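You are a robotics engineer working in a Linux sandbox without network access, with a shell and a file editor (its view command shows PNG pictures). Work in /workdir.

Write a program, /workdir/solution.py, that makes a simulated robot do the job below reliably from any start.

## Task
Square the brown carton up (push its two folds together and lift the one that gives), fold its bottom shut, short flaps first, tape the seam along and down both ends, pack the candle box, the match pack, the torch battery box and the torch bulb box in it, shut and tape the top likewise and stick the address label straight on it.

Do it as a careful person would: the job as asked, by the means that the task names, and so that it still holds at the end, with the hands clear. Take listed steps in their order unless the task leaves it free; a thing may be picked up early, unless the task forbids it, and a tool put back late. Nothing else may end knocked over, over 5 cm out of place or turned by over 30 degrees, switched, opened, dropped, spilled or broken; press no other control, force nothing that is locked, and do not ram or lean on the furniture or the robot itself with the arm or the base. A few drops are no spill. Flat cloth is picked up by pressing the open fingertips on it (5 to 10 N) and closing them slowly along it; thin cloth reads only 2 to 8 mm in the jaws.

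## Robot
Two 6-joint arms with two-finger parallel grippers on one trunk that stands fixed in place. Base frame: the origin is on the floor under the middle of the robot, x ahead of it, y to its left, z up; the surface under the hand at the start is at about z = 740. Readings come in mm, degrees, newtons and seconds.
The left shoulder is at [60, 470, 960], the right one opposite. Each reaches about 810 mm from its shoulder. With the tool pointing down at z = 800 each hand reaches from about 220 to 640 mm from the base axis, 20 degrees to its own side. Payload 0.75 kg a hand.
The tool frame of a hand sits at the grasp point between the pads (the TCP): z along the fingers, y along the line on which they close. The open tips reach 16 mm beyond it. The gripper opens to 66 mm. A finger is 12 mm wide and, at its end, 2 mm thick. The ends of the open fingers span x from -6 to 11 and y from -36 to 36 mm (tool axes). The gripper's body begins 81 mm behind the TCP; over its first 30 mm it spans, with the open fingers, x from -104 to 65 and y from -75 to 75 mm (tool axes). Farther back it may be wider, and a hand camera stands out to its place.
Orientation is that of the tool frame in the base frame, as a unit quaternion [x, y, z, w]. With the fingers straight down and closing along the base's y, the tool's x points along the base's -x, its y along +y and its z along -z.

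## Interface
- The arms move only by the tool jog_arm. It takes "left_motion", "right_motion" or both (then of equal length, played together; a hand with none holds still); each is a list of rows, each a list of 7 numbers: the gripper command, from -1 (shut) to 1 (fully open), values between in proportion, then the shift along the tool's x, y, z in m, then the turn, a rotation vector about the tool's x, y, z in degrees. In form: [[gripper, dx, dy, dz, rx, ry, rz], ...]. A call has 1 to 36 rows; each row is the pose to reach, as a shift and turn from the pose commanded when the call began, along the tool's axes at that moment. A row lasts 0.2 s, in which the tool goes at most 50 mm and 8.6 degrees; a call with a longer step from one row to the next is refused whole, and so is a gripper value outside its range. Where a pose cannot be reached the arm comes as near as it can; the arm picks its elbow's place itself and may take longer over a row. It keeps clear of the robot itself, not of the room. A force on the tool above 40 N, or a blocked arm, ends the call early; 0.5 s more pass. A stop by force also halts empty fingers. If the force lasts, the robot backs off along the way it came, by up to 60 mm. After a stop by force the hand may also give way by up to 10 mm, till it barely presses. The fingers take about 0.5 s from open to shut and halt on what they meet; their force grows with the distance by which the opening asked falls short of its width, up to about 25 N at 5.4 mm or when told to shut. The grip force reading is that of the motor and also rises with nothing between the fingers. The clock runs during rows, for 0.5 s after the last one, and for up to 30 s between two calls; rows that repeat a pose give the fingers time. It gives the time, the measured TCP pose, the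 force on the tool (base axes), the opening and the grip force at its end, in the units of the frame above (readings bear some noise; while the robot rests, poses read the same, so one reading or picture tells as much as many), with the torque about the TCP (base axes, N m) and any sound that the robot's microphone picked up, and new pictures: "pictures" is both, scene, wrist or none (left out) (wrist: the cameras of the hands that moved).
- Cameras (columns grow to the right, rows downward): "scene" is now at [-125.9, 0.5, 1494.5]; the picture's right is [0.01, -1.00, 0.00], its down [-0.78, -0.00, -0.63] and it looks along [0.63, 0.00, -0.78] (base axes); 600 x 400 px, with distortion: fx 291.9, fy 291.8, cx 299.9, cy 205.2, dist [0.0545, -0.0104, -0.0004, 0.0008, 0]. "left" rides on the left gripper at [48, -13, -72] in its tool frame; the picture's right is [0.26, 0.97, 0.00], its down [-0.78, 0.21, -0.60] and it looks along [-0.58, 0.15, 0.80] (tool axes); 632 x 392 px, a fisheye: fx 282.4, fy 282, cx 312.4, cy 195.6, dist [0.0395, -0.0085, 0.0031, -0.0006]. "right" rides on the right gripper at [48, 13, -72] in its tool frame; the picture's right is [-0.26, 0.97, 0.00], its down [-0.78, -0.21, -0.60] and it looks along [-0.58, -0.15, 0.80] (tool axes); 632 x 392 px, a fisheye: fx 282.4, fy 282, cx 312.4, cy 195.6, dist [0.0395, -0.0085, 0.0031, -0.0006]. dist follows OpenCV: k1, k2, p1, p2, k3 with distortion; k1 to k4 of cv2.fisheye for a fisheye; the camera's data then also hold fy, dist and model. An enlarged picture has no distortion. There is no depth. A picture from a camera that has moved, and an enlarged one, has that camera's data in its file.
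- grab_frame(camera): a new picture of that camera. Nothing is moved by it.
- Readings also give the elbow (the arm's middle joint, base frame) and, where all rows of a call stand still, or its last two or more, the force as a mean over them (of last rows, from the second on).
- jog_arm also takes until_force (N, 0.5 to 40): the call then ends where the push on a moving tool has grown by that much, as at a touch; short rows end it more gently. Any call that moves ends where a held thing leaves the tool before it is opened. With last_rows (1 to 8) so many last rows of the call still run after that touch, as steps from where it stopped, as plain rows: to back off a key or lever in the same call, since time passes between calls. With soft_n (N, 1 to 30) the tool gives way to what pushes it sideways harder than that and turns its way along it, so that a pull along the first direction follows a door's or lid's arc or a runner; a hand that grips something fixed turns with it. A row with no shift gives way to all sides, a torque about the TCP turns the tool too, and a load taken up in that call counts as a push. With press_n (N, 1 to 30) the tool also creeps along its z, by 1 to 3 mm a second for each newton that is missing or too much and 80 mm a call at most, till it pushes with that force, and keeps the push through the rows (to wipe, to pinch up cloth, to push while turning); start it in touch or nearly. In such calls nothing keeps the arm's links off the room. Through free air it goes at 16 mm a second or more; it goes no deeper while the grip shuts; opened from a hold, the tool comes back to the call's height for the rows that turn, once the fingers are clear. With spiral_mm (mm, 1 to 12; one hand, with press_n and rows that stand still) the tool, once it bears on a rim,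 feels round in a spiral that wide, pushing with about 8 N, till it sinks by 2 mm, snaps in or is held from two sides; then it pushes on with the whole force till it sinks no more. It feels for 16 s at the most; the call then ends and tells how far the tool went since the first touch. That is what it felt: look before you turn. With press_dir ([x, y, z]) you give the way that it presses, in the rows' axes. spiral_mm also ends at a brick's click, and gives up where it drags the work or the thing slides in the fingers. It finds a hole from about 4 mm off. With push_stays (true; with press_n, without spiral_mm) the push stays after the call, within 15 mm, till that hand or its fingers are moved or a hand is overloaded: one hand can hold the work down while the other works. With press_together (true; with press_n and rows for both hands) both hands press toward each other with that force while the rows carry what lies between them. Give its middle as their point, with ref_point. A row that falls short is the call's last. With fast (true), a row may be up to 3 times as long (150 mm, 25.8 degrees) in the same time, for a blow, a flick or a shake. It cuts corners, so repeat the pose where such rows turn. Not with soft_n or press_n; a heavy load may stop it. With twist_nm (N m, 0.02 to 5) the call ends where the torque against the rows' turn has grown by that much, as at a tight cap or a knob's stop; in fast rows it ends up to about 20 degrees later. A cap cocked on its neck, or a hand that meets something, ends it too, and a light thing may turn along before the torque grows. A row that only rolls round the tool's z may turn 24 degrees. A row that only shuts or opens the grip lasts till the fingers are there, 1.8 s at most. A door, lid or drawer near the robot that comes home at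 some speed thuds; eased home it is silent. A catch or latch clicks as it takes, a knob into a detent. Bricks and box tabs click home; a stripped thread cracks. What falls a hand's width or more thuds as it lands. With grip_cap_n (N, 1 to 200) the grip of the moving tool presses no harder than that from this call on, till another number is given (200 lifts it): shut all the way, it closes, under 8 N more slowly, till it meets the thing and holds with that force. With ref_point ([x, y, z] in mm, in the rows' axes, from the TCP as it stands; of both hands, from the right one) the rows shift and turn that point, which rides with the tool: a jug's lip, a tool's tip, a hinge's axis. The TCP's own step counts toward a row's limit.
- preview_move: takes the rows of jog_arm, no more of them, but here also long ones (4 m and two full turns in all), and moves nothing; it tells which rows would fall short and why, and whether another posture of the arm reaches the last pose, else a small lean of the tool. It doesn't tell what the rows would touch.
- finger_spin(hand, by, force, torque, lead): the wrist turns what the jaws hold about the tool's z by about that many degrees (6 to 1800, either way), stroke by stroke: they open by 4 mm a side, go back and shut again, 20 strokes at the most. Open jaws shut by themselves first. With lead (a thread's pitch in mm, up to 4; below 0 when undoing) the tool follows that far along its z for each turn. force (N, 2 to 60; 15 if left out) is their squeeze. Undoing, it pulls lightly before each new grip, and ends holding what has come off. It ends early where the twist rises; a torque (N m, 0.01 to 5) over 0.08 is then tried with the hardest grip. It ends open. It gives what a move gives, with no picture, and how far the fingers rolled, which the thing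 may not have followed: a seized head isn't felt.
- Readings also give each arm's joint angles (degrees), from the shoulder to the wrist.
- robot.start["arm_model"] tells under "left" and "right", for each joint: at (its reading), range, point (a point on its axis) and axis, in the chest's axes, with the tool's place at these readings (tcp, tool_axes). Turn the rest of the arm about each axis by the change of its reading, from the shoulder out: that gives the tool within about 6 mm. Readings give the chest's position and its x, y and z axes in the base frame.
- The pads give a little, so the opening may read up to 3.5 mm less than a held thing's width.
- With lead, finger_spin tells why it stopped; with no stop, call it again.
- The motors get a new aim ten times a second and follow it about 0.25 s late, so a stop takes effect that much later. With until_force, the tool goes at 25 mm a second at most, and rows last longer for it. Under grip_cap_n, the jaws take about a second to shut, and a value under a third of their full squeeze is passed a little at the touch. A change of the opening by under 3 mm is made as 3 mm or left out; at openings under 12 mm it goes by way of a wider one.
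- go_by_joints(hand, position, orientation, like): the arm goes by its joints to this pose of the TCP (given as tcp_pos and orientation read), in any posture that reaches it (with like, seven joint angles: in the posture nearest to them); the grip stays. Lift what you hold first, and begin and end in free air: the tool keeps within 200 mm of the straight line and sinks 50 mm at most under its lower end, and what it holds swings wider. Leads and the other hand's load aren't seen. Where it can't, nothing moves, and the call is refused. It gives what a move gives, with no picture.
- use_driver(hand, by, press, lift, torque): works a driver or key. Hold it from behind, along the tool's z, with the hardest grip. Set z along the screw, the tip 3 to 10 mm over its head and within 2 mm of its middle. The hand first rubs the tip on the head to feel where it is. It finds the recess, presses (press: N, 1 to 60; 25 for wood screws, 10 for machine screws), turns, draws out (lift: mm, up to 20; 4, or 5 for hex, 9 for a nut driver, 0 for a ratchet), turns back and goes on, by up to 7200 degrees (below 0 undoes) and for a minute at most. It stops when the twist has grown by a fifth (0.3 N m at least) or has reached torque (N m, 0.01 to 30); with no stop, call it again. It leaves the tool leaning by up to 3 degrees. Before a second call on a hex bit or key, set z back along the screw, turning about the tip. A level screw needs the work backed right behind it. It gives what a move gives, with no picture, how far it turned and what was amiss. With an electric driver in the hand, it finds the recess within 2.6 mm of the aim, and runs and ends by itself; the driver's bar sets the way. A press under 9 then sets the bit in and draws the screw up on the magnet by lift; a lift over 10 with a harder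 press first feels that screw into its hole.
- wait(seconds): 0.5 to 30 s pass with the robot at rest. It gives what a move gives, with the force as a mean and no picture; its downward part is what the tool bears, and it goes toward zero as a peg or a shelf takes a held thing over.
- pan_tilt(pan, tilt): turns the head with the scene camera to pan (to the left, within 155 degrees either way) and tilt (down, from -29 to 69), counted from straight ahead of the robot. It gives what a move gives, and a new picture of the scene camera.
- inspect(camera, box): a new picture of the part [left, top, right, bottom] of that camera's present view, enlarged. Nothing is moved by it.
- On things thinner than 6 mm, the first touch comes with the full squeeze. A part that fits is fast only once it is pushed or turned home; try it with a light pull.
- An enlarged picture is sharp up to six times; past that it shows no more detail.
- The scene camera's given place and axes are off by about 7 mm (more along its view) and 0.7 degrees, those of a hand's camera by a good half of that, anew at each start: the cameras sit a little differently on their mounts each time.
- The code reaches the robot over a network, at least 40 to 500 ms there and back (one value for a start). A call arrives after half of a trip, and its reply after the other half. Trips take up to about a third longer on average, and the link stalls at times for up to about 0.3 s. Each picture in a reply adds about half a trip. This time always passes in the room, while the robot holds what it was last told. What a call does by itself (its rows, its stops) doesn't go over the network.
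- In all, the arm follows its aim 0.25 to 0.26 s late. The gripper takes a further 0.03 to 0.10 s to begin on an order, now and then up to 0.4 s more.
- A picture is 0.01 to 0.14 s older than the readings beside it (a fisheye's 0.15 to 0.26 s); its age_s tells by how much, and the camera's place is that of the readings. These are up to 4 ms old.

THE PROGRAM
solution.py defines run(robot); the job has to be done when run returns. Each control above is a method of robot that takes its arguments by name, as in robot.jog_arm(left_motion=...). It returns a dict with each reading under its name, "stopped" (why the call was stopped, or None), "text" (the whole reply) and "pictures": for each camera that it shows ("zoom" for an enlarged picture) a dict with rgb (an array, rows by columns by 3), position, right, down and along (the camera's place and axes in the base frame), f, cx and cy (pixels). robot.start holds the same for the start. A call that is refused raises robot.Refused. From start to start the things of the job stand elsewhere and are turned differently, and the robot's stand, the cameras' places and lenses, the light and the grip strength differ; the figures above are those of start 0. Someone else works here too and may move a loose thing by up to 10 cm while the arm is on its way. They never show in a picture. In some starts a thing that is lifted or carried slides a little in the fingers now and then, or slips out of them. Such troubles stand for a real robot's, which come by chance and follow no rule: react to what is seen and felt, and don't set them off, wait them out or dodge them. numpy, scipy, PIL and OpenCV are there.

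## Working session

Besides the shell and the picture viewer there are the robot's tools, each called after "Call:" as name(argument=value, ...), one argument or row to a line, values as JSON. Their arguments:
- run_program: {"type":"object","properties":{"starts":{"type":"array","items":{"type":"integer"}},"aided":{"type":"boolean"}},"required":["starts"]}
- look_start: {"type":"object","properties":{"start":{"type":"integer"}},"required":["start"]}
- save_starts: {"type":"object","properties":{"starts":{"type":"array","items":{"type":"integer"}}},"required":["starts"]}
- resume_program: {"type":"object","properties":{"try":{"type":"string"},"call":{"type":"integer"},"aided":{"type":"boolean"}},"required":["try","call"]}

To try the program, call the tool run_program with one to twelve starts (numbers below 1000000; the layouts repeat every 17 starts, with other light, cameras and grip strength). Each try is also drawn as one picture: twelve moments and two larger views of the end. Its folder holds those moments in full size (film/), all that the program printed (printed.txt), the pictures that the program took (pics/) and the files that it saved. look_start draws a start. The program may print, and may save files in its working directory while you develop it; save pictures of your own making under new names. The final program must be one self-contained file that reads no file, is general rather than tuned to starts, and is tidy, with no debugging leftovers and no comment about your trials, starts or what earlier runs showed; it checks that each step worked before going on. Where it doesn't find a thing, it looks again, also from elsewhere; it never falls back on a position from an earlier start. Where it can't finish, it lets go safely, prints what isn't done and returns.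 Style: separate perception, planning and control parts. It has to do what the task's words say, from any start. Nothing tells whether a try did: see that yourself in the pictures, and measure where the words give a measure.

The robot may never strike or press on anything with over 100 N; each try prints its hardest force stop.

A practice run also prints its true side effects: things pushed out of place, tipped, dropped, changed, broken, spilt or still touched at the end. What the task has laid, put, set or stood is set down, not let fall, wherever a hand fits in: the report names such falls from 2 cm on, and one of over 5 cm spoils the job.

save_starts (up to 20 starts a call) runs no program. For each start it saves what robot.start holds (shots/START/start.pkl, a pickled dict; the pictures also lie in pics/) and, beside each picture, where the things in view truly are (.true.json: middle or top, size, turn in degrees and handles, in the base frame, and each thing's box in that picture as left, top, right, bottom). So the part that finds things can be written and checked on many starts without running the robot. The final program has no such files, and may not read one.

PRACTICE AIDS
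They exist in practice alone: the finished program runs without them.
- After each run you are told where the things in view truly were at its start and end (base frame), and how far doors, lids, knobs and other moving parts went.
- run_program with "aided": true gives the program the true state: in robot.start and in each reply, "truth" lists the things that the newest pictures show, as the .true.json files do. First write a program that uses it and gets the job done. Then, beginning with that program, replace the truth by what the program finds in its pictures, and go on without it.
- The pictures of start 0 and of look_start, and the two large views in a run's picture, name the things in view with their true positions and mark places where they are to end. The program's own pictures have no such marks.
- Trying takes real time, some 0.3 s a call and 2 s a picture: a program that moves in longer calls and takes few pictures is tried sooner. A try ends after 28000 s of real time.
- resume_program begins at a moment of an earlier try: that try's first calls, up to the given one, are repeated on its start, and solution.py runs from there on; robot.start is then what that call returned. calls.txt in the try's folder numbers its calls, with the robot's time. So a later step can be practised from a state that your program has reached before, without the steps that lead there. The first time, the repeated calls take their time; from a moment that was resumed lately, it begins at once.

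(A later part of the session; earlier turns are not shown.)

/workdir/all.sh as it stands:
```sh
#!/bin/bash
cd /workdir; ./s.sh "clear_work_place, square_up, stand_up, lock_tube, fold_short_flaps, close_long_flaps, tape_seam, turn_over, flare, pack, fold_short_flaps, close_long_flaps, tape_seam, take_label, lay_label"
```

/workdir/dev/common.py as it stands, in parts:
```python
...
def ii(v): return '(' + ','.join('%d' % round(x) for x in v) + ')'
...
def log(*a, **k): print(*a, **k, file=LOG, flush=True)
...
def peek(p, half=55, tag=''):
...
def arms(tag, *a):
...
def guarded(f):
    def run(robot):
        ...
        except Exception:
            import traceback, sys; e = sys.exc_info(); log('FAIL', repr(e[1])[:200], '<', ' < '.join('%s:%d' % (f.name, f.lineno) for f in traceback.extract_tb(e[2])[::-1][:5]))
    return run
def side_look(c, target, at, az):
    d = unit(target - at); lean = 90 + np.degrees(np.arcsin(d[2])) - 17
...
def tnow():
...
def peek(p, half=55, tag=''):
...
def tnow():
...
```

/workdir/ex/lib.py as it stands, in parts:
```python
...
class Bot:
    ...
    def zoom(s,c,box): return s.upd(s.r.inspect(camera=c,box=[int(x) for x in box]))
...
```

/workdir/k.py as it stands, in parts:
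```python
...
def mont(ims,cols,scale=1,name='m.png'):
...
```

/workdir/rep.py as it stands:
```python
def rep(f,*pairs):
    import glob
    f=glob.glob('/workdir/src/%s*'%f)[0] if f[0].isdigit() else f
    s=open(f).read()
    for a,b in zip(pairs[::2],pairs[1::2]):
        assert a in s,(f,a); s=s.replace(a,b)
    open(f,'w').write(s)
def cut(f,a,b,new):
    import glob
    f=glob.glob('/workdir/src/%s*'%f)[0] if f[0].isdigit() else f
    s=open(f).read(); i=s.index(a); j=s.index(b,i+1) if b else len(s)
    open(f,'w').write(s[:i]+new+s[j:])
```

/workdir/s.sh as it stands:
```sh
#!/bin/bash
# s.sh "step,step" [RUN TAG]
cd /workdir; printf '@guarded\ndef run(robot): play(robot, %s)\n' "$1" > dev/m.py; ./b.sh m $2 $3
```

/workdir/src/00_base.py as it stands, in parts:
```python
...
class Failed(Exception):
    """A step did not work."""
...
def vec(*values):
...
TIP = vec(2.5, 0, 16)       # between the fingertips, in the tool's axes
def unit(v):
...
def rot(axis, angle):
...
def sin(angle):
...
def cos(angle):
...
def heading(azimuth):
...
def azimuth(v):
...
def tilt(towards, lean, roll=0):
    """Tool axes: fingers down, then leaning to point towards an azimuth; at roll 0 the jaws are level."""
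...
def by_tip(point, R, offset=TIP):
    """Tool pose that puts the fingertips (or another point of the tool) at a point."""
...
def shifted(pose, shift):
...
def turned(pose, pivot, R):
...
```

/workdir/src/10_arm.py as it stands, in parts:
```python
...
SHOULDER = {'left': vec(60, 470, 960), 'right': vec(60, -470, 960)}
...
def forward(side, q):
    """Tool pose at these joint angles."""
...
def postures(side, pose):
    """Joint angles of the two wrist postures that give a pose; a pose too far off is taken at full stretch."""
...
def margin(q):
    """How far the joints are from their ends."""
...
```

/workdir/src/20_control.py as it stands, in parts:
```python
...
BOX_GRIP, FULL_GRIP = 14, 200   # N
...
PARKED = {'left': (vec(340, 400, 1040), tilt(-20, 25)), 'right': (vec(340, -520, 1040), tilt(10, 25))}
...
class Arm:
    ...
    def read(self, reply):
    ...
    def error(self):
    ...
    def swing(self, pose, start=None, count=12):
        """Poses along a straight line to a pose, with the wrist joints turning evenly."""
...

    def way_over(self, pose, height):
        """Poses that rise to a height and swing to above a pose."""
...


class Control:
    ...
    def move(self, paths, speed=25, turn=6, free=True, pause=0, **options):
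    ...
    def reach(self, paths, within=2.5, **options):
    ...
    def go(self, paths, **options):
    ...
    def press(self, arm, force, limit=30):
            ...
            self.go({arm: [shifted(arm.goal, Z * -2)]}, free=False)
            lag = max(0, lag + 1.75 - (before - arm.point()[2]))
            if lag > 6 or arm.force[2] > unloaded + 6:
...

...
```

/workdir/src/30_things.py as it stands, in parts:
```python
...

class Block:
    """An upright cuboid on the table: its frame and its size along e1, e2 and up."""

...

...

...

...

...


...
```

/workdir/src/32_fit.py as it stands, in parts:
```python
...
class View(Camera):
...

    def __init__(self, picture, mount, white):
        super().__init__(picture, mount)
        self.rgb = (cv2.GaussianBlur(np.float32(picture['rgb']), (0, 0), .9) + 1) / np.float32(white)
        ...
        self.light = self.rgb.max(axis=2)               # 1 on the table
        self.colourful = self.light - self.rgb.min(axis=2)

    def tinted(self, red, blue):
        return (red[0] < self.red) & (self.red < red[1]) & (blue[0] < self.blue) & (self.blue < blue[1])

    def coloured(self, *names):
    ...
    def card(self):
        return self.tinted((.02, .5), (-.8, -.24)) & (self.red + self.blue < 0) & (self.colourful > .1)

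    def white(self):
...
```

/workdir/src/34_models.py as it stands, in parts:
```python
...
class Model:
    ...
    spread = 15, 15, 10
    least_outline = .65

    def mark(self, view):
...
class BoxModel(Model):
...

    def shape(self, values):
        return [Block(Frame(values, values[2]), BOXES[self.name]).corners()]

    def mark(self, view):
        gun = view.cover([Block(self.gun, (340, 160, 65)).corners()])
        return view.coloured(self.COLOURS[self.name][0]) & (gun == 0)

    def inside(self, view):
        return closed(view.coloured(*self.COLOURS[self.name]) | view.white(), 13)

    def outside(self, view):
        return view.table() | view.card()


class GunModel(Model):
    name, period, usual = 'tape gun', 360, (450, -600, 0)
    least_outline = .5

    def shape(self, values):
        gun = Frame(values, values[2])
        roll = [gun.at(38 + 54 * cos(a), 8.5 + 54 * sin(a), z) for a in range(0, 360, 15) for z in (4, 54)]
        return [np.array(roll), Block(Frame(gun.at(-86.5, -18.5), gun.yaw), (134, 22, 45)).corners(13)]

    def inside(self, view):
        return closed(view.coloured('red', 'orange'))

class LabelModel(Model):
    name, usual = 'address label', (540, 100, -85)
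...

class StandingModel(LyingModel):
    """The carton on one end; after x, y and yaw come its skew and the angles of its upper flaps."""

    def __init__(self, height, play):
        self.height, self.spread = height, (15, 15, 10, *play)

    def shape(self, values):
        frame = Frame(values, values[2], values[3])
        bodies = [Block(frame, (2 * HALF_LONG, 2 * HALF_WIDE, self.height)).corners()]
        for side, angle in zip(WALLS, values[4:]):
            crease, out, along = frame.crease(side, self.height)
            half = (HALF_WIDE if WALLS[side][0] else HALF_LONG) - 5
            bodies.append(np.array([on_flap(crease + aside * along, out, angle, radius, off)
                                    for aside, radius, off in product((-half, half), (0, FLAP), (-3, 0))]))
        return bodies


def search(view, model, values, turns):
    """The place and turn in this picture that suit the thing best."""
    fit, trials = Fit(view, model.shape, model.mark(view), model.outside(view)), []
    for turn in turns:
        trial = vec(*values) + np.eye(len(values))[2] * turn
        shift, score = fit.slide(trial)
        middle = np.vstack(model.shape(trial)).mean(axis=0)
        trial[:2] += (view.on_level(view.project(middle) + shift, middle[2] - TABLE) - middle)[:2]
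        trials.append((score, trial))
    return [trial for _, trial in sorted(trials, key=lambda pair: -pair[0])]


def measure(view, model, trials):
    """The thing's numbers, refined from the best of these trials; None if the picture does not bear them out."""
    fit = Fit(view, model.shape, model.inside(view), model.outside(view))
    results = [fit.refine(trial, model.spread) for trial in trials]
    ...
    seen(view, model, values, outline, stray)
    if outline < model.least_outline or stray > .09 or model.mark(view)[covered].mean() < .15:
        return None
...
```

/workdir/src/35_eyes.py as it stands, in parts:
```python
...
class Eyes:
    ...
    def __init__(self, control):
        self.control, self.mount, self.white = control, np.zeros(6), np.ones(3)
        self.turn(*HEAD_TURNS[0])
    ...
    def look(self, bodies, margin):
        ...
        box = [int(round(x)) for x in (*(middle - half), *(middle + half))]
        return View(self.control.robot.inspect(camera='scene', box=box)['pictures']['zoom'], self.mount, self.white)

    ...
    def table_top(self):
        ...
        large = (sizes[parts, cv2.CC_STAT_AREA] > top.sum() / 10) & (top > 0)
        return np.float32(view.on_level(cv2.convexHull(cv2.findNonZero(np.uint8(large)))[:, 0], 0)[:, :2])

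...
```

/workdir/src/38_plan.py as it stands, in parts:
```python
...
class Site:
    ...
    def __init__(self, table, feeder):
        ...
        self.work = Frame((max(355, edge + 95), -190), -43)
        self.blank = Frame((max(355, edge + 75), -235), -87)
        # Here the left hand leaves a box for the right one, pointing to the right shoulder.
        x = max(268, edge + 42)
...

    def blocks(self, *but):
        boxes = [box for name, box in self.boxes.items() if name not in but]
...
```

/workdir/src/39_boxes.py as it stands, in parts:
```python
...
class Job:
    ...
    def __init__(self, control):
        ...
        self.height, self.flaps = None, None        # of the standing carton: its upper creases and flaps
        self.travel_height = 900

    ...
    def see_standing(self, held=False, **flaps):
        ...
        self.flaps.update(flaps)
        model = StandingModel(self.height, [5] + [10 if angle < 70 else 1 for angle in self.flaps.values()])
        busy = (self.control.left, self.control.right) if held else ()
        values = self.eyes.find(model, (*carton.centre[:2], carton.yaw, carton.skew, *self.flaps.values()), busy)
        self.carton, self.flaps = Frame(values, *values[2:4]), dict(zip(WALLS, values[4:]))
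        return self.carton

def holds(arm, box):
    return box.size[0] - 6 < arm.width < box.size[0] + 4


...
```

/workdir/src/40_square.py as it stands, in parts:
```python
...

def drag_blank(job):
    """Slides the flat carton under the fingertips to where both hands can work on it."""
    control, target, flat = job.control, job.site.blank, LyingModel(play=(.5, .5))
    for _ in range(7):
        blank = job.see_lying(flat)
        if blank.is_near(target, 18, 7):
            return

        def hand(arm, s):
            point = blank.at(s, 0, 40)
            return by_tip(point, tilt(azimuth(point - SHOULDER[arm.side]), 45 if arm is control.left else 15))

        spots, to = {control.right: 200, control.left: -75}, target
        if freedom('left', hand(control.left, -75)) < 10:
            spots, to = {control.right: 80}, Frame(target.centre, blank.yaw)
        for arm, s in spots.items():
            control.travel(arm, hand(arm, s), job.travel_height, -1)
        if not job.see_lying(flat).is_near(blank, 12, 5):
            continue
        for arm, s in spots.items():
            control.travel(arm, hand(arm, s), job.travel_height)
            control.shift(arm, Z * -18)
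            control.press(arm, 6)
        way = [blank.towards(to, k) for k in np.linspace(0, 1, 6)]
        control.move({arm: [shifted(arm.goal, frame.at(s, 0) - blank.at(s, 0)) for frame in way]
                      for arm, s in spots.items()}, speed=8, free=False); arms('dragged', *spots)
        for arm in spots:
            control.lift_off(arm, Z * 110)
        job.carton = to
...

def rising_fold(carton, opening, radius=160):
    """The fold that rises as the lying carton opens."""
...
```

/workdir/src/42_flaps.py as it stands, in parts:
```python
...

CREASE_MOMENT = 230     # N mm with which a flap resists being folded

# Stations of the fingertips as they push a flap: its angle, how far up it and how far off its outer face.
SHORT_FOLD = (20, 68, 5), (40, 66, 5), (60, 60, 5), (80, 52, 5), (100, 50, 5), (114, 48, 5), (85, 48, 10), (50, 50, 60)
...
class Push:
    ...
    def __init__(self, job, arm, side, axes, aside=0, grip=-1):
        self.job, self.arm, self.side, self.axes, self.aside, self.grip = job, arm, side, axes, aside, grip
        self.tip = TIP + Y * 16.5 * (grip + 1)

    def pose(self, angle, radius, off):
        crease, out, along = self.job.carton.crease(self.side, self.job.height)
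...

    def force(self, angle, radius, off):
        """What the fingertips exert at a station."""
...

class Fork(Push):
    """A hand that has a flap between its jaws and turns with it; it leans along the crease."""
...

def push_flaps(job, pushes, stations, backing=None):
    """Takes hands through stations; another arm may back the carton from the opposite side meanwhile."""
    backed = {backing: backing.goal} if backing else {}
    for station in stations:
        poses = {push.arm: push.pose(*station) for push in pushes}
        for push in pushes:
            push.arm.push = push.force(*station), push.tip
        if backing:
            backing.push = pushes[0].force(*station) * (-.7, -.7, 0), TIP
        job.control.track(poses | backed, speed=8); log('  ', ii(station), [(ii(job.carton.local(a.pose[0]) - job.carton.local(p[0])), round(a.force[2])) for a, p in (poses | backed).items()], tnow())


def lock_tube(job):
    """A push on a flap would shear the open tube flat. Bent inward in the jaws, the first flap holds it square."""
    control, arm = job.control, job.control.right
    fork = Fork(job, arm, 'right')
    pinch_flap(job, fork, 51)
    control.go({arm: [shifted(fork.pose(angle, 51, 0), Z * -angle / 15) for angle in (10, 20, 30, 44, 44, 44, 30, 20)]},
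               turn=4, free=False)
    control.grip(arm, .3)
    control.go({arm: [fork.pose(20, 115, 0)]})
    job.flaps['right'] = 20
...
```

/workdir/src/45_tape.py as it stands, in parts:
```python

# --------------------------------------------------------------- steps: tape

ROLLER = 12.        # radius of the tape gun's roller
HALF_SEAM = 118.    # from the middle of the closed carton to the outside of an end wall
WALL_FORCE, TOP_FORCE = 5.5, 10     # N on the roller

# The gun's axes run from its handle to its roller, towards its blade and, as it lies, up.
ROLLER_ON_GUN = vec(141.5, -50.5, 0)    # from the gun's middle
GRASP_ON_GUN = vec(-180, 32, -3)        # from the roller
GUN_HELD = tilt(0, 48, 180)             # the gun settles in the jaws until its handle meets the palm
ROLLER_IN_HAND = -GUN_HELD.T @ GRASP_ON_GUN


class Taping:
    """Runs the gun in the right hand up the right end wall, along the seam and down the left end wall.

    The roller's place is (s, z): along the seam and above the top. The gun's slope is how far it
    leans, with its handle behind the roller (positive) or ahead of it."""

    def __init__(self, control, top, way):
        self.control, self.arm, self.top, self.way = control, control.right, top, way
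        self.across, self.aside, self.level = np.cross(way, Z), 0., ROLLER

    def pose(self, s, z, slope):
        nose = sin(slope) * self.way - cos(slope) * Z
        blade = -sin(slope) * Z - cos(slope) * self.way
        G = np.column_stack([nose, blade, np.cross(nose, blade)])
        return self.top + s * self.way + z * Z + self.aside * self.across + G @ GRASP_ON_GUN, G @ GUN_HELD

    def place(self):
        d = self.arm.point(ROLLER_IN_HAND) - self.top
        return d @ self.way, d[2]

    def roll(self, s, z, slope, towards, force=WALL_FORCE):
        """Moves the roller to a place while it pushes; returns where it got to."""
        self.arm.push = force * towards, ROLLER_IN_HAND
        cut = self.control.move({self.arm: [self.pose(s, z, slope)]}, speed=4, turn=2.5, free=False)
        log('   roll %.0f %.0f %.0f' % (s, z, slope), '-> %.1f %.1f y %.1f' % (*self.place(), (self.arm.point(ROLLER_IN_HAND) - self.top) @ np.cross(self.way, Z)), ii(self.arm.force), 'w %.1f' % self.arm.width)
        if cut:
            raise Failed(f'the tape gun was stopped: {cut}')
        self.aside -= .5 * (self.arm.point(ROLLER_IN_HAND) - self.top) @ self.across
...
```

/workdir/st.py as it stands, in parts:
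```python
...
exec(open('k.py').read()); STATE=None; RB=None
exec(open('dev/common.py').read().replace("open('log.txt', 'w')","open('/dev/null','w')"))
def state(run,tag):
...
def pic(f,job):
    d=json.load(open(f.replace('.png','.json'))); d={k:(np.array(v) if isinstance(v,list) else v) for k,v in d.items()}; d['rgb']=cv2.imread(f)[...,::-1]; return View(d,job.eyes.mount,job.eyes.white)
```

View /workdir/m.png

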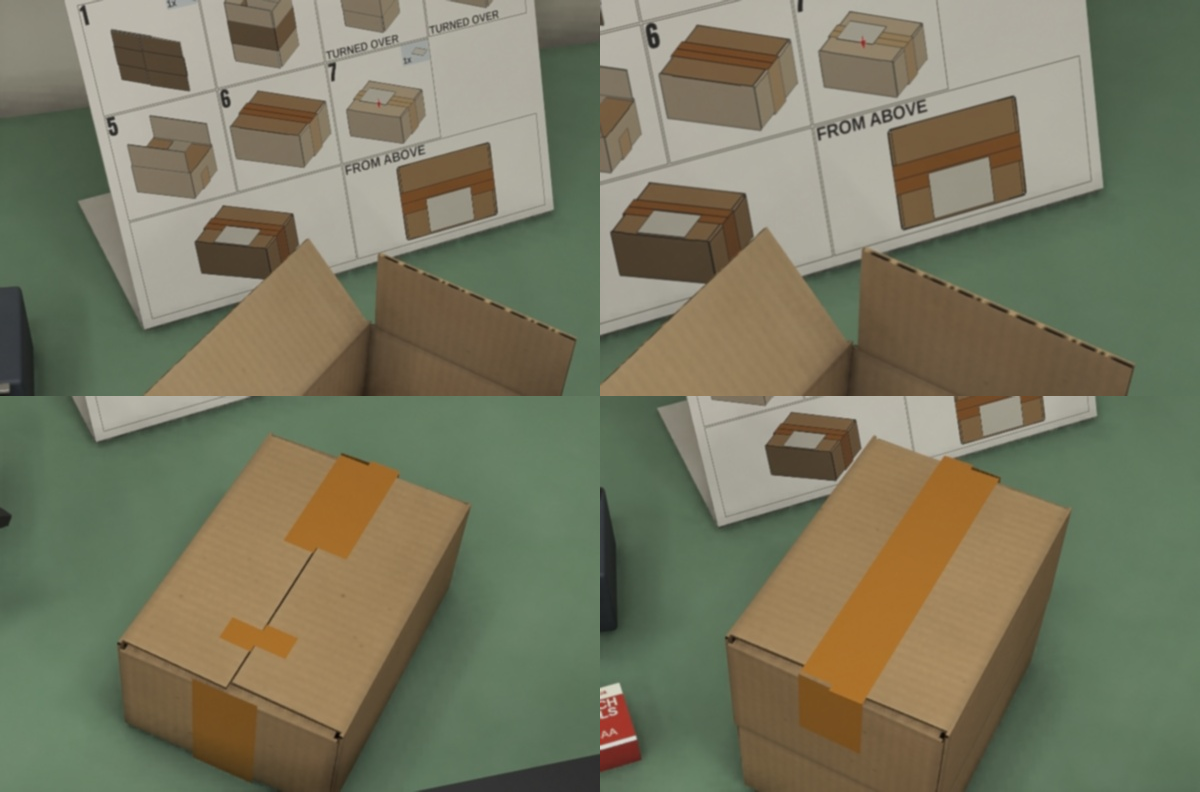

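```bash
cd /workdir && python3 - <<'E'
from rep import *
# ---- control
rep('20','lag = max(0, lag + 1.75 - (before - arm.point()[2]))','lag = max(0, lag + 1.75 - max(0, before - arm.point()[2]))',
'''    def way_over(self''','''    def by_joints(self, *postures):
        """Poses on the way through these joint angles."""
        return [forward(self.side, a + (b - a) * k) for a, b in zip((self.q, *postures), postures)
                for k in np.linspace(0, 1, int(abs(b - a).max() / 5) + 2)[1:]]

    def way_over(self''')
# ---- things
rep('30','''class Block:''','''ROLLER = 12.            # radius of the tape gun's roller
# The gun's axes run from its handle to its roller, towards its blade and, as it lies, up.
ROLLER_ON_GUN = vec(141.5, -50.5, 29)       # from the table under the gun's middle
TAPE_ROLL = np.array([(54 * cos(a) - 103.5, 54 * sin(a) + 59, w) for a in range(0, 360, 15) for w in (-25, 25)])
TAPE_BAND = np.array([(u, v, w) for u, v in ((-110, 5), (0, -12), (9, -9), (12, 0), (9, 9), (0, 12)) for w in (-25, 25)])
GUN_HANDLE = np.array(list(product((-295, -161), (21, 43), (-16, 16))), float)


class GunHold:
    """How the gun sits in the right jaws: their place along and across its handle, and the fingers' lean."""

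    def __init__(self, along=-180, across=-3, lean=42):
        self.values, self.place, self.axes = (along, across, lean), vec(along, 32, across), tilt(0, lean, 180)
        self.roller = -self.axes.T @ self.place     # in the tool's axes

    def hand(self, roller, gun_axes):
        return roller + gun_axes @ self.place, gun_axes @ self.axes

    def on_table(self, gun):
        return self.hand(gun.at(*ROLLER_ON_GUN), rot(Z, gun.yaw))


class Block:''')
# ---- models
cut('34','''    def shape(self, values):
        gun = Frame''','class LabelModel','''    def shape(self, values):
        gun = Frame(values, values[2])
        return [gun.at(*ROLLER_ON_GUN) + body @ rot(Z, gun.yaw).T for body in (TAPE_ROLL, GUN_HANDLE)]

    def inside(self, view):
        return closed(view.coloured('red', 'orange'))


class HeldGunModel(GunModel):
    """The gun in a hand that has this pose; its numbers are those of a GunHold."""
    spread = 12, 8, 8

    def __init__(self, pose):
        self.pose = pose

    def shape(self, values):
        hold = GunHold(*values)
        return [self.pose[0] + (body - hold.place) @ hold.axes @ self.pose[1].T for body in (TAPE_ROLL, TAPE_BAND, GUN_HANDLE)]

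    def outside(self, view):
        return view.table() | view.card() | (view.light > .85)


''')
cut('34','class StandingModel','def search','''class StandingModel(LyingModel):
    """The carton on one end. After x, y and yaw come its skew, the angles of its upper flaps and,
    if it stands on its flaps, that of the near one below."""

    def __init__(self, height, play):
        self.height, self.spread = height, (15, 15, 10, *play, 7)

    def shape(self, values):
        frame, base = Frame(values, values[2], values[3]), self.height - UPRIGHT
        bodies = [Block(frame, (2 * HALF_LONG, 2 * HALF_WIDE, self.height)).corners(base)]
        flaps = [(side, self.height, angle) for side, angle in zip(WALLS, values[4:8])]
        if base > FLAP / 2:
            flaps += [('left', base + 8, 180), ('right', base + 8, 180), ('near', base, 180 - values[8]), ('far', base, 180)]
        for side, height, angle in flaps:
            crease, out, along = frame.crease(side, height)
            half = (HALF_WIDE if WALLS[side][0] else HALF_LONG) - 5
            bodies.append(np.array([on_flap(crease + aside * along, out, angle, radius, off)
                                    for aside, radius, off in product((-half, half), (0, FLAP), (-3, 0))]))
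        return bodies


def tape_gaps(view, start, end, across):
    """The share of a line that shows bare card where tape should be, and the share that is in sight."""
    line = np.linspace(start, end, int(np.linalg.norm(end - start) / 4))
    pixels = np.float32(view.project(line[:, None] + np.outer((-12, -6, 6, 12), across)))
    tape = view.coloured('orange')
    taped, bare = (cv2.remap(np.float32(mask), pixels[..., 0], pixels[..., 1], cv2.INTER_LINEAR).mean(axis=1)
                   for mask in (tape, view.card() & ~tape))
    return ((bare > .4) & (taped < .2)).mean(), (bare + taped > .4).mean()


''')
rep('39','''        model = StandingModel(self.height, [5] + [10 if angle < 70 else 1 for angle in self.flaps.values()])''',
'''        locked = self.height < BOTTOM_UP - 20 or self.flaps['right'] > 15       # a folded flap keeps it square
        model = StandingModel(self.height, [1 if locked else 5] + [10 if angle < 70 else 1 for angle in self.flaps.values()])
        skew = np.clip(carton.skew, -2, 2) if locked else carton.skew''',
'carton.yaw, carton.skew, *self.flaps.values()), busy)','carton.yaw, skew, *self.flaps.values(), 0), busy)','dict(zip(WALLS, values[4:]))','dict(zip(WALLS, values[4:8]))')
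# ---- blank
rep('38',"        self.blank = Frame((max(355, edge + 75), -235), -87)\n","        self.edge = edge\n",
'''    def blocks(self, *but):''','''    def blank_place(self, blank):
        """The nearest place at which both hands reach the folds of the flat carton."""
        x = np.clip(blank.centre[0], max(340, self.edge + 65), max(365, self.edge + 75))
        return Frame((x, np.clip(blank.centre[1], -228, -205)), np.clip(blank.yaw, -90, -80))

    def blocks(self, *but):''')
cut('40','def drag_blank','def rising_fold','''def drag_blank(job):
    """Slides the flat carton under the right fingertips, one end at a time, to where both hands can work on it."""
    control, arm, flat = job.control, job.control.right, LyingModel(play=(.5, .5))

    def over(s):
        point = job.carton.at(s, 0, 40)
        return by_tip(point, tilt(azimuth(point - SHOULDER['right']), 15))

    for _ in range(9):
        blank = job.see_lying(flat)
        target = job.site.blank_place(blank)
        if blank.is_near(target, 14, 6):
            return
        end = max((-60, 215), key=lambda s: abs((target.at(s, 0) - blank.at(s, 0)) @ blank.e2))
        shift = target.at(end, 0) - blank.at(end, 0)
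        control.travel(arm, over(end), job.travel_height, -1)
        if not job.see_lying(flat).is_near(blank, 12, 5):
            continue
        control.travel(arm, over(end), job.travel_height)
        control.shift(arm, Z * -20)
        control.press(arm, 8)
        control.shift(arm, shift + 4 * unit(shift), speed=8, free=False); arms('dragged %d %s' % (end, ii(shift)), arm)
        control.lift_off(arm, Z * 110)
        job.carton = blank.towards(target, .6)
    raise Failed('the flat carton could not be slid into place')


''')
# ---- flaps
rep('42','CREASE_MOMENT = 230     # N mm with which a flap resists being folded\n\n','',
'''        self.tip = TIP + Y * 16.5 * (grip + 1)
''','''        self.tip = TIP + Y * 16.5 * (grip + 1)
        self.moment = 230 if WALLS[side][0] else 330        # N mm with which the flap resists
''')
cut('42','    def force(self','class Fork','''    def way(self, angle, radius, off):
        """The way in which the fingertips push at a station; shorter while the crease is still elastic."""
        out = self.job.carton.crease(self.side, 0)[1]
        bent = np.clip((angle - self.job.flaps[self.side]) / 20, -1, 1) * (abs(off) < 8)
        return -(out * cos(angle) + Z * sin(angle)) * bent


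''')
cut('42','def push_flaps','def lock_tube','''def push_flaps(job, pushes, stations, backing=None):
    """Takes hands through stations, pushing harder until they keep up; another arm may back the carton meanwhile."""
    backed = {backing: backing.goal} if backing else {}
    for station in stations:
        poses = {push.arm: push.pose(*station) for push in pushes}
        for _ in range(4):
            for push in pushes:
                push.arm.push = push.way(*station) * push.moment / station[1], push.tip
            if backing:
                backing.push = pushes[0].arm.push[0] * (-.7, -.7, 0), TIP
            job.control.track(poses | backed, speed=8); log('  ', ii(station), [round(p.moment) for p in pushes], [(ii(job.carton.local(a.pose[0]) - job.carton.local(p[0])), round(a.force[2])) for a, p in (poses | backed).items()], tnow())
            lags = [(poses[push.arm][0] - push.arm.pose[0]) @ push.way(*station) for push in pushes]
            for push, lag in zip(pushes, lags):
                push.moment = np.clip(push.moment + 10 * lag, 150, 700)
            if max(lags) < 6:
                break
        if max(lags) > 18:
            raise Failed(f'the {pushes[np.argmax(lags)].side} flap does not give')


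''')
# ---- tape
open('src/45_tape.py','w').write('''

# --------------------------------------------------------------- steps: tape

HALF_SEAM = 118.                    # from the middle of the closed carton to the outside of an end wall
WALL_FORCE, TOP_FORCE = 5.5, 9      # N on the roller


class Taping:
    """Runs the gun in the right hand up the right end wall, along the seam and down the left end wall.

    The roller's place is (s, z): along the seam and above the top. The gun's slope is how far it
    leans, with its handle behind the roller (positive) or ahead of it."""

    def __init__(self, job):
        self.job, self.control, self.arm = job, job.control, job.control.right
        self.top, self.way = job.carton.at(0, 0, job.height + 2), -job.carton.e1
        self.across, self.aside, self.level = np.cross(self.way, Z), 0., ROLLER

    def pose(self, s, z, slope):
        nose = sin(slope) * self.way - cos(slope) * Z
        blade = -sin(slope) * Z - cos(slope) * self.way
        return self.job.hold.hand(self.top + s * self.way + z * Z + self.aside * self.across,
                                  np.column_stack([nose, blade, np.cross(nose, blade)]))

    def hanging(self):
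        """Beside the carton, high enough for the gun to be swung about."""
        return self.pose(-190, TABLE + BOTTOM_UP + 50 - self.top[2], 10)

    def place(self):
        d = self.arm.point(self.job.hold.roller) - self.top
        return d @ self.way, d[2]

    def roll(self, s, z, slope, towards, force=WALL_FORCE):
        """Moves the roller to a place while it pushes; returns where it got to."""
        self.arm.push = force * towards, self.job.hold.roller
        cut = self.control.move({self.arm: [self.pose(s, z, slope)]}, speed=4, turn=2.5, free=False)
        log('   roll %.0f %.0f %.0f' % (s, z, slope), '-> %.1f %.1f y %.1f' % (*self.place(), (self.arm.point(self.job.hold.roller) - self.top) @ np.cross(self.way, Z)), ii(self.arm.force), 'w %.1f' % self.arm.width)
        if cut or not holds_gun(self.arm):
            raise Failed(f'the tape gun was stopped or lost: {cut}')
        self.aside -= .5 * (self.arm.point(self.job.hold.roller) - self.top) @ self.across
        return self.place()

    def up_right_wall(self, slope=40):
        wall = -HALF_SEAM - ROLLER
        self.control.reach({self.arm: [self.pose(wall - 45, 10, slope)]}, speed=12, turn=4)
        self.job.see_hold()
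        self.control.reach({self.arm: [self.pose(wall - 45, 0, slope), self.pose(wall - 30, -62, slope)]}, speed=12, turn=4)
        self.control.reach({self.arm: [self.pose(wall - 20, -62, slope)]}, speed=5)
        if not self.control.creep(self.arm, self.way, 40, self.job.hold.roller):
            raise Failed('the roller did not meet the right wall')
        wall = self.place()[0]
        for height in (-62, -58, -44, -30, -16):
            s, z = self.roll(wall, height, slope, self.way)
            if s > wall + 16:
                raise Failed('the carton gave way to the roller')
        pressed, height = s, -10
        while s < pressed + 7:
            height += 3
            s, z = self.roll(wall, height, slope, self.way)
            if height > 30:
                raise Failed('the roller did not get over the top edge')
        self.arm.goal = self.pose(s, z, slope)
        self.level = self.roll(s + 5, z - 3, slope, -Z, 2)[1]
        for ahead, slope, force in ((8, 30, 3), (10, 18, 4.5), (13, 6, 6.5)):
            self.level = self.roll(s + ahead, self.level, slope, -Z, force)[1]

    def along_top(self, end, start_slope, end_slope):
        start = self.place()[0]
        count = int((end - start) / 20) + 1
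        for k in np.arange(1, count + 1) / count:
            slope = start_slope + (end_slope - start_slope) * k
            _, z = self.roll(start + (end - start) * k, self.level, slope, -Z, TOP_FORCE)
            if abs(z - self.level) > 12:
                raise Failed('the roller left the top')

    def down_left_wall(self):
        """The blade would catch the edge, so the gun swings round it in the air. Raising the handle cuts the tape."""
        s, z = self.place()
        self.aside = 0.
        clear = HALF_SEAM + ROLLER + 23
        self.control.go({self.arm: [self.pose(s + 8, z + 18, -10), self.pose(clear - 15, z + 22, -45),
                                    self.pose(clear, z + 10, -70)]}, speed=10, turn=4)
        self.control.reach({self.arm: [self.pose(clear, z - 20, -70)]}, speed=8)
        if not self.control.creep(self.arm, -self.way, 45, self.job.hold.roller):
            raise Failed('the roller did not meet the left wall')
        wall, level = self.place()[0], z
        for depth, slope in ((20, -70), (24, -70), (40, -70), (56, -67), (72, -63), (72, -56), (72, -48), (72, -40)):
            s, z = self.roll(wall, level - depth, slope, -self.way, WALL_FORCE if slope < -60 else 4)
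            if s < wall - 20:
                raise Failed('the carton gave way to the roller')
        self.aside = 0.
        self.control.go({self.arm: [self.pose(wall + 40, z, -50), self.pose(wall + 40, 50, -50)]}, speed=10)
''')
open('src/50_gun.py','w').write('''

def gun_grasp(gun, hold):
    """The right hand on the lying gun, turned a little where its wrist would come to its end."""
    poses = [hold.on_table(gun)]
    poses += [turned(poses[0], poses[0][0], rot(Z, turn)) for turn in (2, -2, 4, -4, 6, -6, 8, -8, 11, -11)]
    return max(poses, key=lambda pose: min(4, *(margin(postures('right', shifted(pose, Z * up))[0]) for up in (0, 55))))


def over_gun(job, pose):
    """Joint angles from just above the lying gun to high above it; the wrist never stretches out between them."""
    low, high, hanging = (postures('right', pose)[0] for pose in (shifted(pose, Z * 55), shifted(pose, Z * 280), PARKED['right']))
    return low, np.r_[high[:3], low[3:] + .3 * (hanging - low)[3:]]


def holds_gun(arm):
    return 17 < arm.width < 28


def grip_gun(job):
    """Closes the right jaws on the gun's handle unless it has been moved meanwhile; returns whether they hold it."""
    control, arm, before = job.control, job.control.right, job.gun
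    job.hold = GunHold()
    low, high = over_gun(job, gun_grasp(before, job.hold))
    way = arm.by_joints(low) if abs(arm.q - low).max() < 30 else arm.by_joints(high, low)
    control.go({arm: [(*pose, .5) for pose in way]}, speed=30, turn=8)
    job.gun = job.see(GunModel(), before, [control.left])
    if control.is_parked(arm) or not job.gun.is_near(before, 12, 8):
        return False
    pose = gun_grasp(Frame(job.gun.centre, before.yaw), job.hold)
    control.reach({arm: [shifted(pose, Z * 45)]}, within=1.5, speed=15); log(arm.q)
    if not control.move({arm: [pose]}, speed=8, free=False) and arm.error()[2] < 6:
        control.grip(arm, -1, 5, grip_cap_n=FULL_GRIP); arms('gun', arm)
    if not holds_gun(arm):
        release_gun(job)
    return holds_gun(arm)


def release_gun(job):
    job.control.grip(job.control.right, .6)
    job.control.lift_off(job.control.right, Z * 55)


def take_gun(job):
    control, arm = job.control, job.control.right
    for _ in range(5):
        if grip_gun(job):
            _, high = over_gun(job, arm.goal)
            control.shift(arm, Z * 55, speed=10)
            if holds_gun(arm):
                control.move({arm: arm.by_joints(high, postures('right', Taping(job).hanging())[0])}, speed=20, turn=5); arms('gun', arm); log(arm.q)
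            if holds_gun(arm):
                return
            control.park(arm)
            job.gun = job.see(GunModel(), job.gun, [control.left])
    raise Failed('the tape gun could not be picked up')


def lay_gun(job):
    """Lays the gun down where it was taken from, and slides it there if it has come down elsewhere."""
    control, arm, home = job.control, job.control.right, job.gun
    pose = gun_grasp(home, GunHold(*job.hold.values[:2]))
    low, high = over_gun(job, pose)
    control.move({arm: arm.by_joints(high, low)}, speed=20, turn=5)
    control.move({arm: [shifted(pose, Z * 2)]}, speed=5, free=False, pause=2); arms('laid', arm)
    release_gun(job)
    for _ in range(3):
        job.gun = job.see(GunModel(), home, [control.left])
        if job.gun.is_near(home, 16, 13):
            break
        if grip_gun(job):
            control.move({arm: [shifted(gun_grasp(home, job.hold), Z * 2)]}, speed=5, turn=2, free=False, pause=2)
            release_gun(job)
    control.park(arm)


def tape_seam(job):
    """Begins with the left fingers holding both long flaps down; they make way once the tape holds them."""
    control, left, right = job.control, job.control.left, job.control.right
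    take_gun(job)
    job.see_standing(held=True)
    taping = Taping(job)
    control.lean(left, 18)
    taping.up_right_wall(); peek(taping.top, 60)
    taping.along_top(-25, 6, 0); peek(taping.top, 60); log('gaps', job.tape_gaps('start'))
    control.lift_off(left, Z * 50 + taping.way * 20)
    beside = holding_down(job, 5, 54, -47)
    control.go({left: [(*pose, -1) for pose in left.swing(shifted(beside, vec(-5, 130, 50)))]})
    taping.along_top(40, 0, -5)
    hold_down(job, beside, 16)
    taping.along_top(100, -5, -10); peek(taping.top, 60)
    taping.down_left_wall(); peek(taping.top, 60)
    let_go(job)
    control.go({right: [taping.pose(100, 90, -20), taping.pose(-150, 110, 0), taping.hanging()]}, speed=15, turn=4)
    job.see_standing(held=True); log('gaps', job.tape_gaps('top'), job.tape_gaps('left'))
    lay_gun(job)
''')
rep('50','def over_gun(job, pose)','def over_gun(pose)','over_gun(job, ','over_gun(')
rep('39','''

def holds(arm, box):''','''
    def see_hold(self):
        """Looks how the gun sits in the right hand."""
        model = HeldGunModel(self.control.right.pose)
        view = self.eyes.look(model.shape(self.hold.values), 50)
        values = measure(view, model, [vec(*self.hold.values) + (0, 0, lean) for lean in (0, -8, 8)])
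        if values is None:
            raise Failed('the gun does not sit well in the hand')
        self.hold = GunHold(*values)

    def tape_gaps(self, part):
        """The shares of a part of the strip that are bare and that are in sight."""
        top, carton = self.height + 2, self.carton
        (s0, z0), (s1, z1) = {'start': ((105, top), (60, top)), 'top': ((108, top), (-108, top)),
                              'left': ((-HALF_LONG, top - 10), (-HALF_LONG, top - 42))}[part]
        start, end = carton.at(s0, 0, z0), carton.at(s1, 0, z1)
        return tape_gaps(self.eyes.look([start, end], 40), start, end, carton.e2)


def holds(arm, box):''','self.travel_height = 900','self.travel_height, self.hold = 900, GunHold()')
rep('dev/common.py',"""            import traceback, sys;""","""            if 'THE_JOB' in globals() and THE_JOB.carton: peek(THE_JOB.carton.at(0, 0, 90), 75, 'end')
            import traceback, sys;""","    return run\n","        robot.pan_tilt(pan=150, tilt=-25)\n    return run\n")
E
./all.sh && cat > t22.py <<'E'
exec(open('k.py').read())
for g in ((442,-627,-6),(446,-596,-19),(446,-596,-22),(462,-585,13),(454,-713,5),(450,-570,-15),(520,-650,-22),(540,-650,-15),(410,-580,-20)):
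    G=Frame(g,g[2]); p=gun_grasp(G,GunHold()); print(g,round(azimuth(p[1][:,2])),*over_gun(p),postures('right',p)[0])
E
python3 t22.py
```

```text
(442, -627, -6) -6 [-37.   13.5 140.  117.8  22.9  36.1] [-37.  -16.9 120.4  86.4  34.8  15.7] [-37.   25.8 139.3 136.4  30.   15.4]
(446, -596, -19) -15 [-24.2  10.7 145.5 160.6  18.8  11.6] [-24.2 -22.1 124.8 116.3  31.9  -1.5] [-24.2  24.3 144.7 168.1  31.2   3.4]
(446, -596, -22) -26 [ -17.4   10.5  145.7 -162.    18.8  -10.7] [ -17.4  -22.3  124.9 -109.5   31.9  -17.1] [ -17.4   24.3  144.9 -169.    31.3   -3.1]
(462, -585, 13) 13 [-35.8  17.  133.2  91.4  30.2  48.1] [-35.8 -10.8 114.5  67.9  39.9  24. ] [-35.8  28.  132.4 108.3  32.   28.4]
(454, -713, 5) 5 [-51.   24.  119.3  75.4  35.   59.9] [-51.    0.7 101.8  56.7  43.2  32.3] [-51.   33.1 118.6  87.7  33.7  45. ]
(450, -570, -15) -11 [-20.8  10.3 146.2 159.7  19.2  11.9] [-20.8 -22.7 125.3 115.7  32.1  -1.2] [-20.8  24.2 145.3 167.5  31.7   3.4]
(520, -650, -22) -20 [-25.2  20.1 126.9 158.8   9.6  17.1] [-25.2  -5.5 108.9 115.1  25.4   2.4] [-25.2  30.2 126.2 169.1  18.6   6.5]
(540, -650, -15) -15 [-26.4  22.7 121.8 127.9   9.6  43.2] [-26.4  -1.3 104.2  93.4  25.5  20.6] [-26.4  32.1 121.1 152.3  16.5  18.2]
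(410, -580, -20) -14 [-24.7   6.5 153.5 161.1  22.6   9.5] [-24.7 -30.1 130.7 116.7  34.5  -2.9] [-24.7  22.8 152.5 168.2  37.4   1.4]
```

```bash
cd /workdir && python3 - <<'E'
from rep import *
rep('50','''    low, high = over_gun(gun_grasp(before, job.hold))
''','''    pose = gun_grasp(before, job.hold)
    low, high = over_gun(pose)
''','pose = gun_grasp(Frame(job.gun.centre, before.yaw), job.hold)','pose = job.hold.on_table(job.gun)[0], pose[1]')
E
./all.sh; cat > t23.py <<'E'
exec(open('st.py').read())
job=state('099_start11','close_long_flaps'); job.hold=GunHold(lean=48); job.carton=Frame((362,-185),-42)
fs=sorted(glob.glob('runs/099_start11/pics/*zoom.png')); ims=[]
def seen(view,model,values,o,s):
    im=np.uint8(np.clip(view.rgb*118,0,255)); w,n=view.outline(model.shape(values))
    for p in w@view.project(np.vstack(model.shape(values))): cv2.circle(im,tuple(np.int32(p*16)),16,(255,0,255),-1,shift=4)
    ims.append(im); print(values,round(o,2),round(s,2))
T=Taping(job); T.aside=-5.4; v=pic(fs[-3],job); measure(v,HeldGunModel(T.pose(-110.1,.1,6)),[vec(-180,-3,l) for l in(34,42,50)])
for f,ex in ((fs[-4],(362,-185,-41,2,88,88,90,90,0)),(fs[-7],(362,-185,-41,2,88,88,90,90,0)),(fs[-8],(355,-189,-42,2,88,88,90,0,0))):
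    measure(pic(f,job),StandingModel(182,[1]+[10 if a<70 else 1 for a in ex[4:8]]),[vec(*ex)])
print('truth',vec(311,-251,0)+80*heading(49)+1.5*heading(-41))
job=state('099_start10','close_long_flaps'); fs=sorted(glob.glob('runs/099_start10/pics/*zoom.png'))
measure(pic(fs[-3],job),StandingModel(182,[1]*5),[vec(362,-185,-41,2,88,88,90,90,0)]); print('truth',vec(306,-255,0)+80*heading(48))
job.hold=GunHold(lean=48); job.carton=Frame((365,-183),-43);T=Taping(job); T.aside=-5.6; measure(pic(fs[-2],job),HeldGunModel(T.pose(-125,9.2,6)),[vec(-180,-3,l) for l in(34,42,50)])
mont(ims,3,.85)
E
python3 t23.py
```

```text
[-184.5   -1.7   29.5] 0.57 0.14
[ 358.9 -190.4  -40.4    1.8   88.    88.    90.    90.     7.7] 0.95 0.02
[ 358.1 -192.   -40.4    1.7   88.    88.    90.    90.     8.6] 0.96 0.01
[ 359.5 -190.3  -40.     1.8   88.    88.    90.     2.     7.1] 0.92 0.02
truth [ 364.6 -191.6    0. ]
[ 360.  -189.8  -41.2    2.2   88.    88.    90.    90.     1.6] 0.68 0.04
truth [ 359.5 -195.5    0. ]
[-179.1   -1.4   48.5] 0.65 0.21
```

View /workdir/m.png

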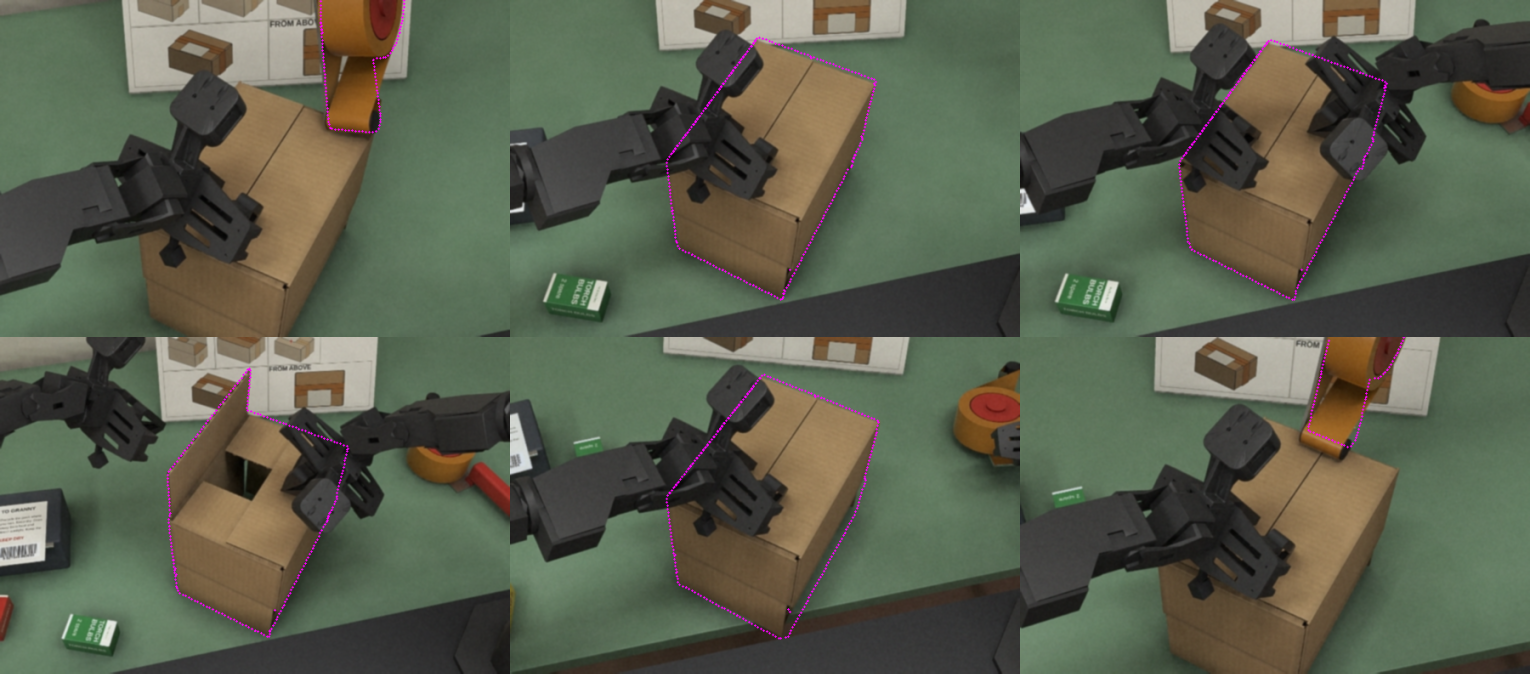

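```bash
cd /workdir && cat > t24.py <<'E'
exec(open('st.py').read())
ims=[]
for r,k in (('099_start11',-3),('099_start10',-2),('099_start10',-1)):
    job=state(r,'close_long_flaps'); v=pic(sorted(glob.glob('runs/%s/pics/*zoom.png'%r))[k],job)
    im=np.uint8(np.clip(v.rgb*118,0,255)); m=np.zeros_like(im); m[v.card()]=(120,90,60); m[v.table()]=(0,120,0); m[v.white()]=255; m[v.coloured('orange')]=(255,150,0); m[v.coloured('red')]=(255,0,0); m[v.coloured('yellow')]=(255,255,0)
    ims+=[im[:260,230:530],m[:260,230:530]]
    o=(v.blue<-.75)&(v.colourful>.13); c=v.card()
    print(np.percentile(v.red[o],(2,20,50,80,95)).round(2).tolist(),np.percentile(v.blue[o],(5,50,80,98)).round(2).tolist(),np.percentile(v.red[c],(5,50,95)).round(2).tolist(),np.percentile(v.blue[c],(2,50,95)).round(2).tolist())
mont(ims,6,.85)
E
python3 t24.py | sed 's/\(\.[0-9][0-9]\)[0-9]*/\1/g'
```

```text
[0.4, 0.43, 0.46, 0.49, 0.53] [-1.38, -1.0, -0.88, -0.77] [0.18, 0.21, 0.29] [-0.66, -0.36, -0.31]
[0.39, 0.42, 0.45, 0.48, 0.52] [-1.4, -1.01, -0.95, -0.77] [0.17, 0.2, 0.31] [-0.65, -0.35, -0.3]
[0.39, 0.42, 0.44, 0.47, 0.5] [-1.28, -0.93, -0.8, -0.76] [0.18, 0.21, 0.4] [-0.78, -0.36, -0.3]
```

View /workdir/m.png

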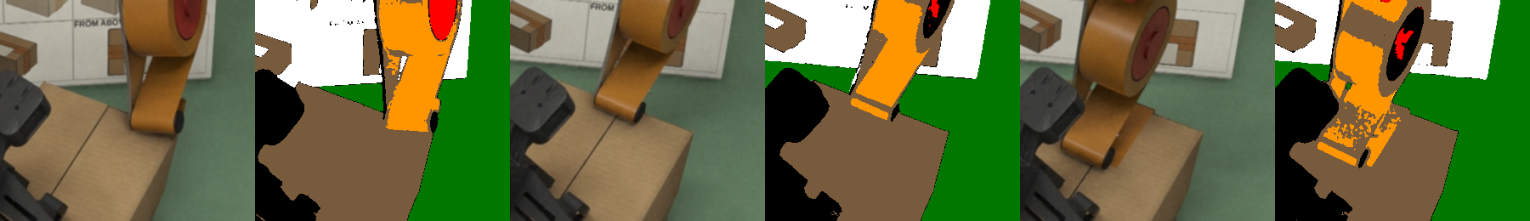

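```bash
cd /workdir && python3 - <<'E'
from rep import *
rep('32','''    def __init__(self, picture, mount, white):
        super().__init__(picture, mount)''','''    def __init__(self, picture, mount, white, table=None):
        super().__init__(picture, mount)''',
'''        self.colourful = self.light - self.rgb.min(axis=2)
''','''        self.colourful = self.light - self.rgb.min(axis=2)
        self.floor = np.zeros(self.light.shape, bool)   # it may be as brown as card
        if table is not None:
            self.floor = self.cover([np.array([(x, y, TABLE + z) for x, y in table for z in (0, 280)])]) == 0
''','''(self.red + self.blue < 0) & (self.colourful > .1)
''','''(self.red + self.blue < 0) & (self.colourful > .1) & ~self.floor

    def tape(self):
        return (self.red - self.blue > .98) & (self.red > .3) & (self.colourful > .1)
''')
rep('34','''    def outside(self, view):
        return view.table() | view.card() | (view.light > .85)
''','''    def inside(self, view):
        return closed(view.tape() | (view.red > .5), 7)

    def outside(self, view):
        return view.table() | view.white() | view.card() & (view.red - view.blue < .7)
''',"    tape = view.coloured('orange')\n","    tape = view.tape()\n",
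"    least_outline = .65\n","    least_outline, most_stray = .65, .09\n","stray > .09","stray > model.most_stray","    spread = 12, 8, 8\n","    spread, most_stray = (12, 8, 8), .2\n")
rep('35','''self.control, self.mount, self.white = control, np.zeros(6), np.ones(3)''','''self.control, self.mount, self.white, self.table = control, np.zeros(6), np.ones(3), None''',
"['pictures']['zoom'], self.mount, self.white)","['pictures']['zoom'], self.mount, self.white, self.table)",
"        return np.float32(view.on_level(cv2.convexHull(cv2.findNonZero(np.uint8(large)))[:, 0], 0)[:, :2])","        self.table = np.float32(view.on_level(cv2.convexHull(cv2.findNonZero(np.uint8(large)))[:, 0], 0)[:, :2])\n        return self.table")
rep('st.py','job.eyes.white)','job.eyes.white,job.site.table)')
E
python3 t23.py; ./all.sh
```

```text
[-187.    -1.4   30.7] 0.56 0.02
[ 358.9 -190.4  -40.4    1.8   88.    88.    90.    90.     7.7] 0.95 0.02
[ 358.1 -192.   -40.4    1.7   88.    88.    90.    90.     8.6] 0.96 0.01
[ 359.5 -190.3  -40.     1.8   88.    88.    90.     2.     7.1] 0.92 0.02
truth [ 364.6 -191.6    0. ]
[ 360.  -189.8  -41.2    2.2   88.    88.    90.    90.     1.6] 0.71 0.04
truth [ 359.5 -195.5    0. ]
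[-200.1   -2.    50.3] 0.64 0.02
```

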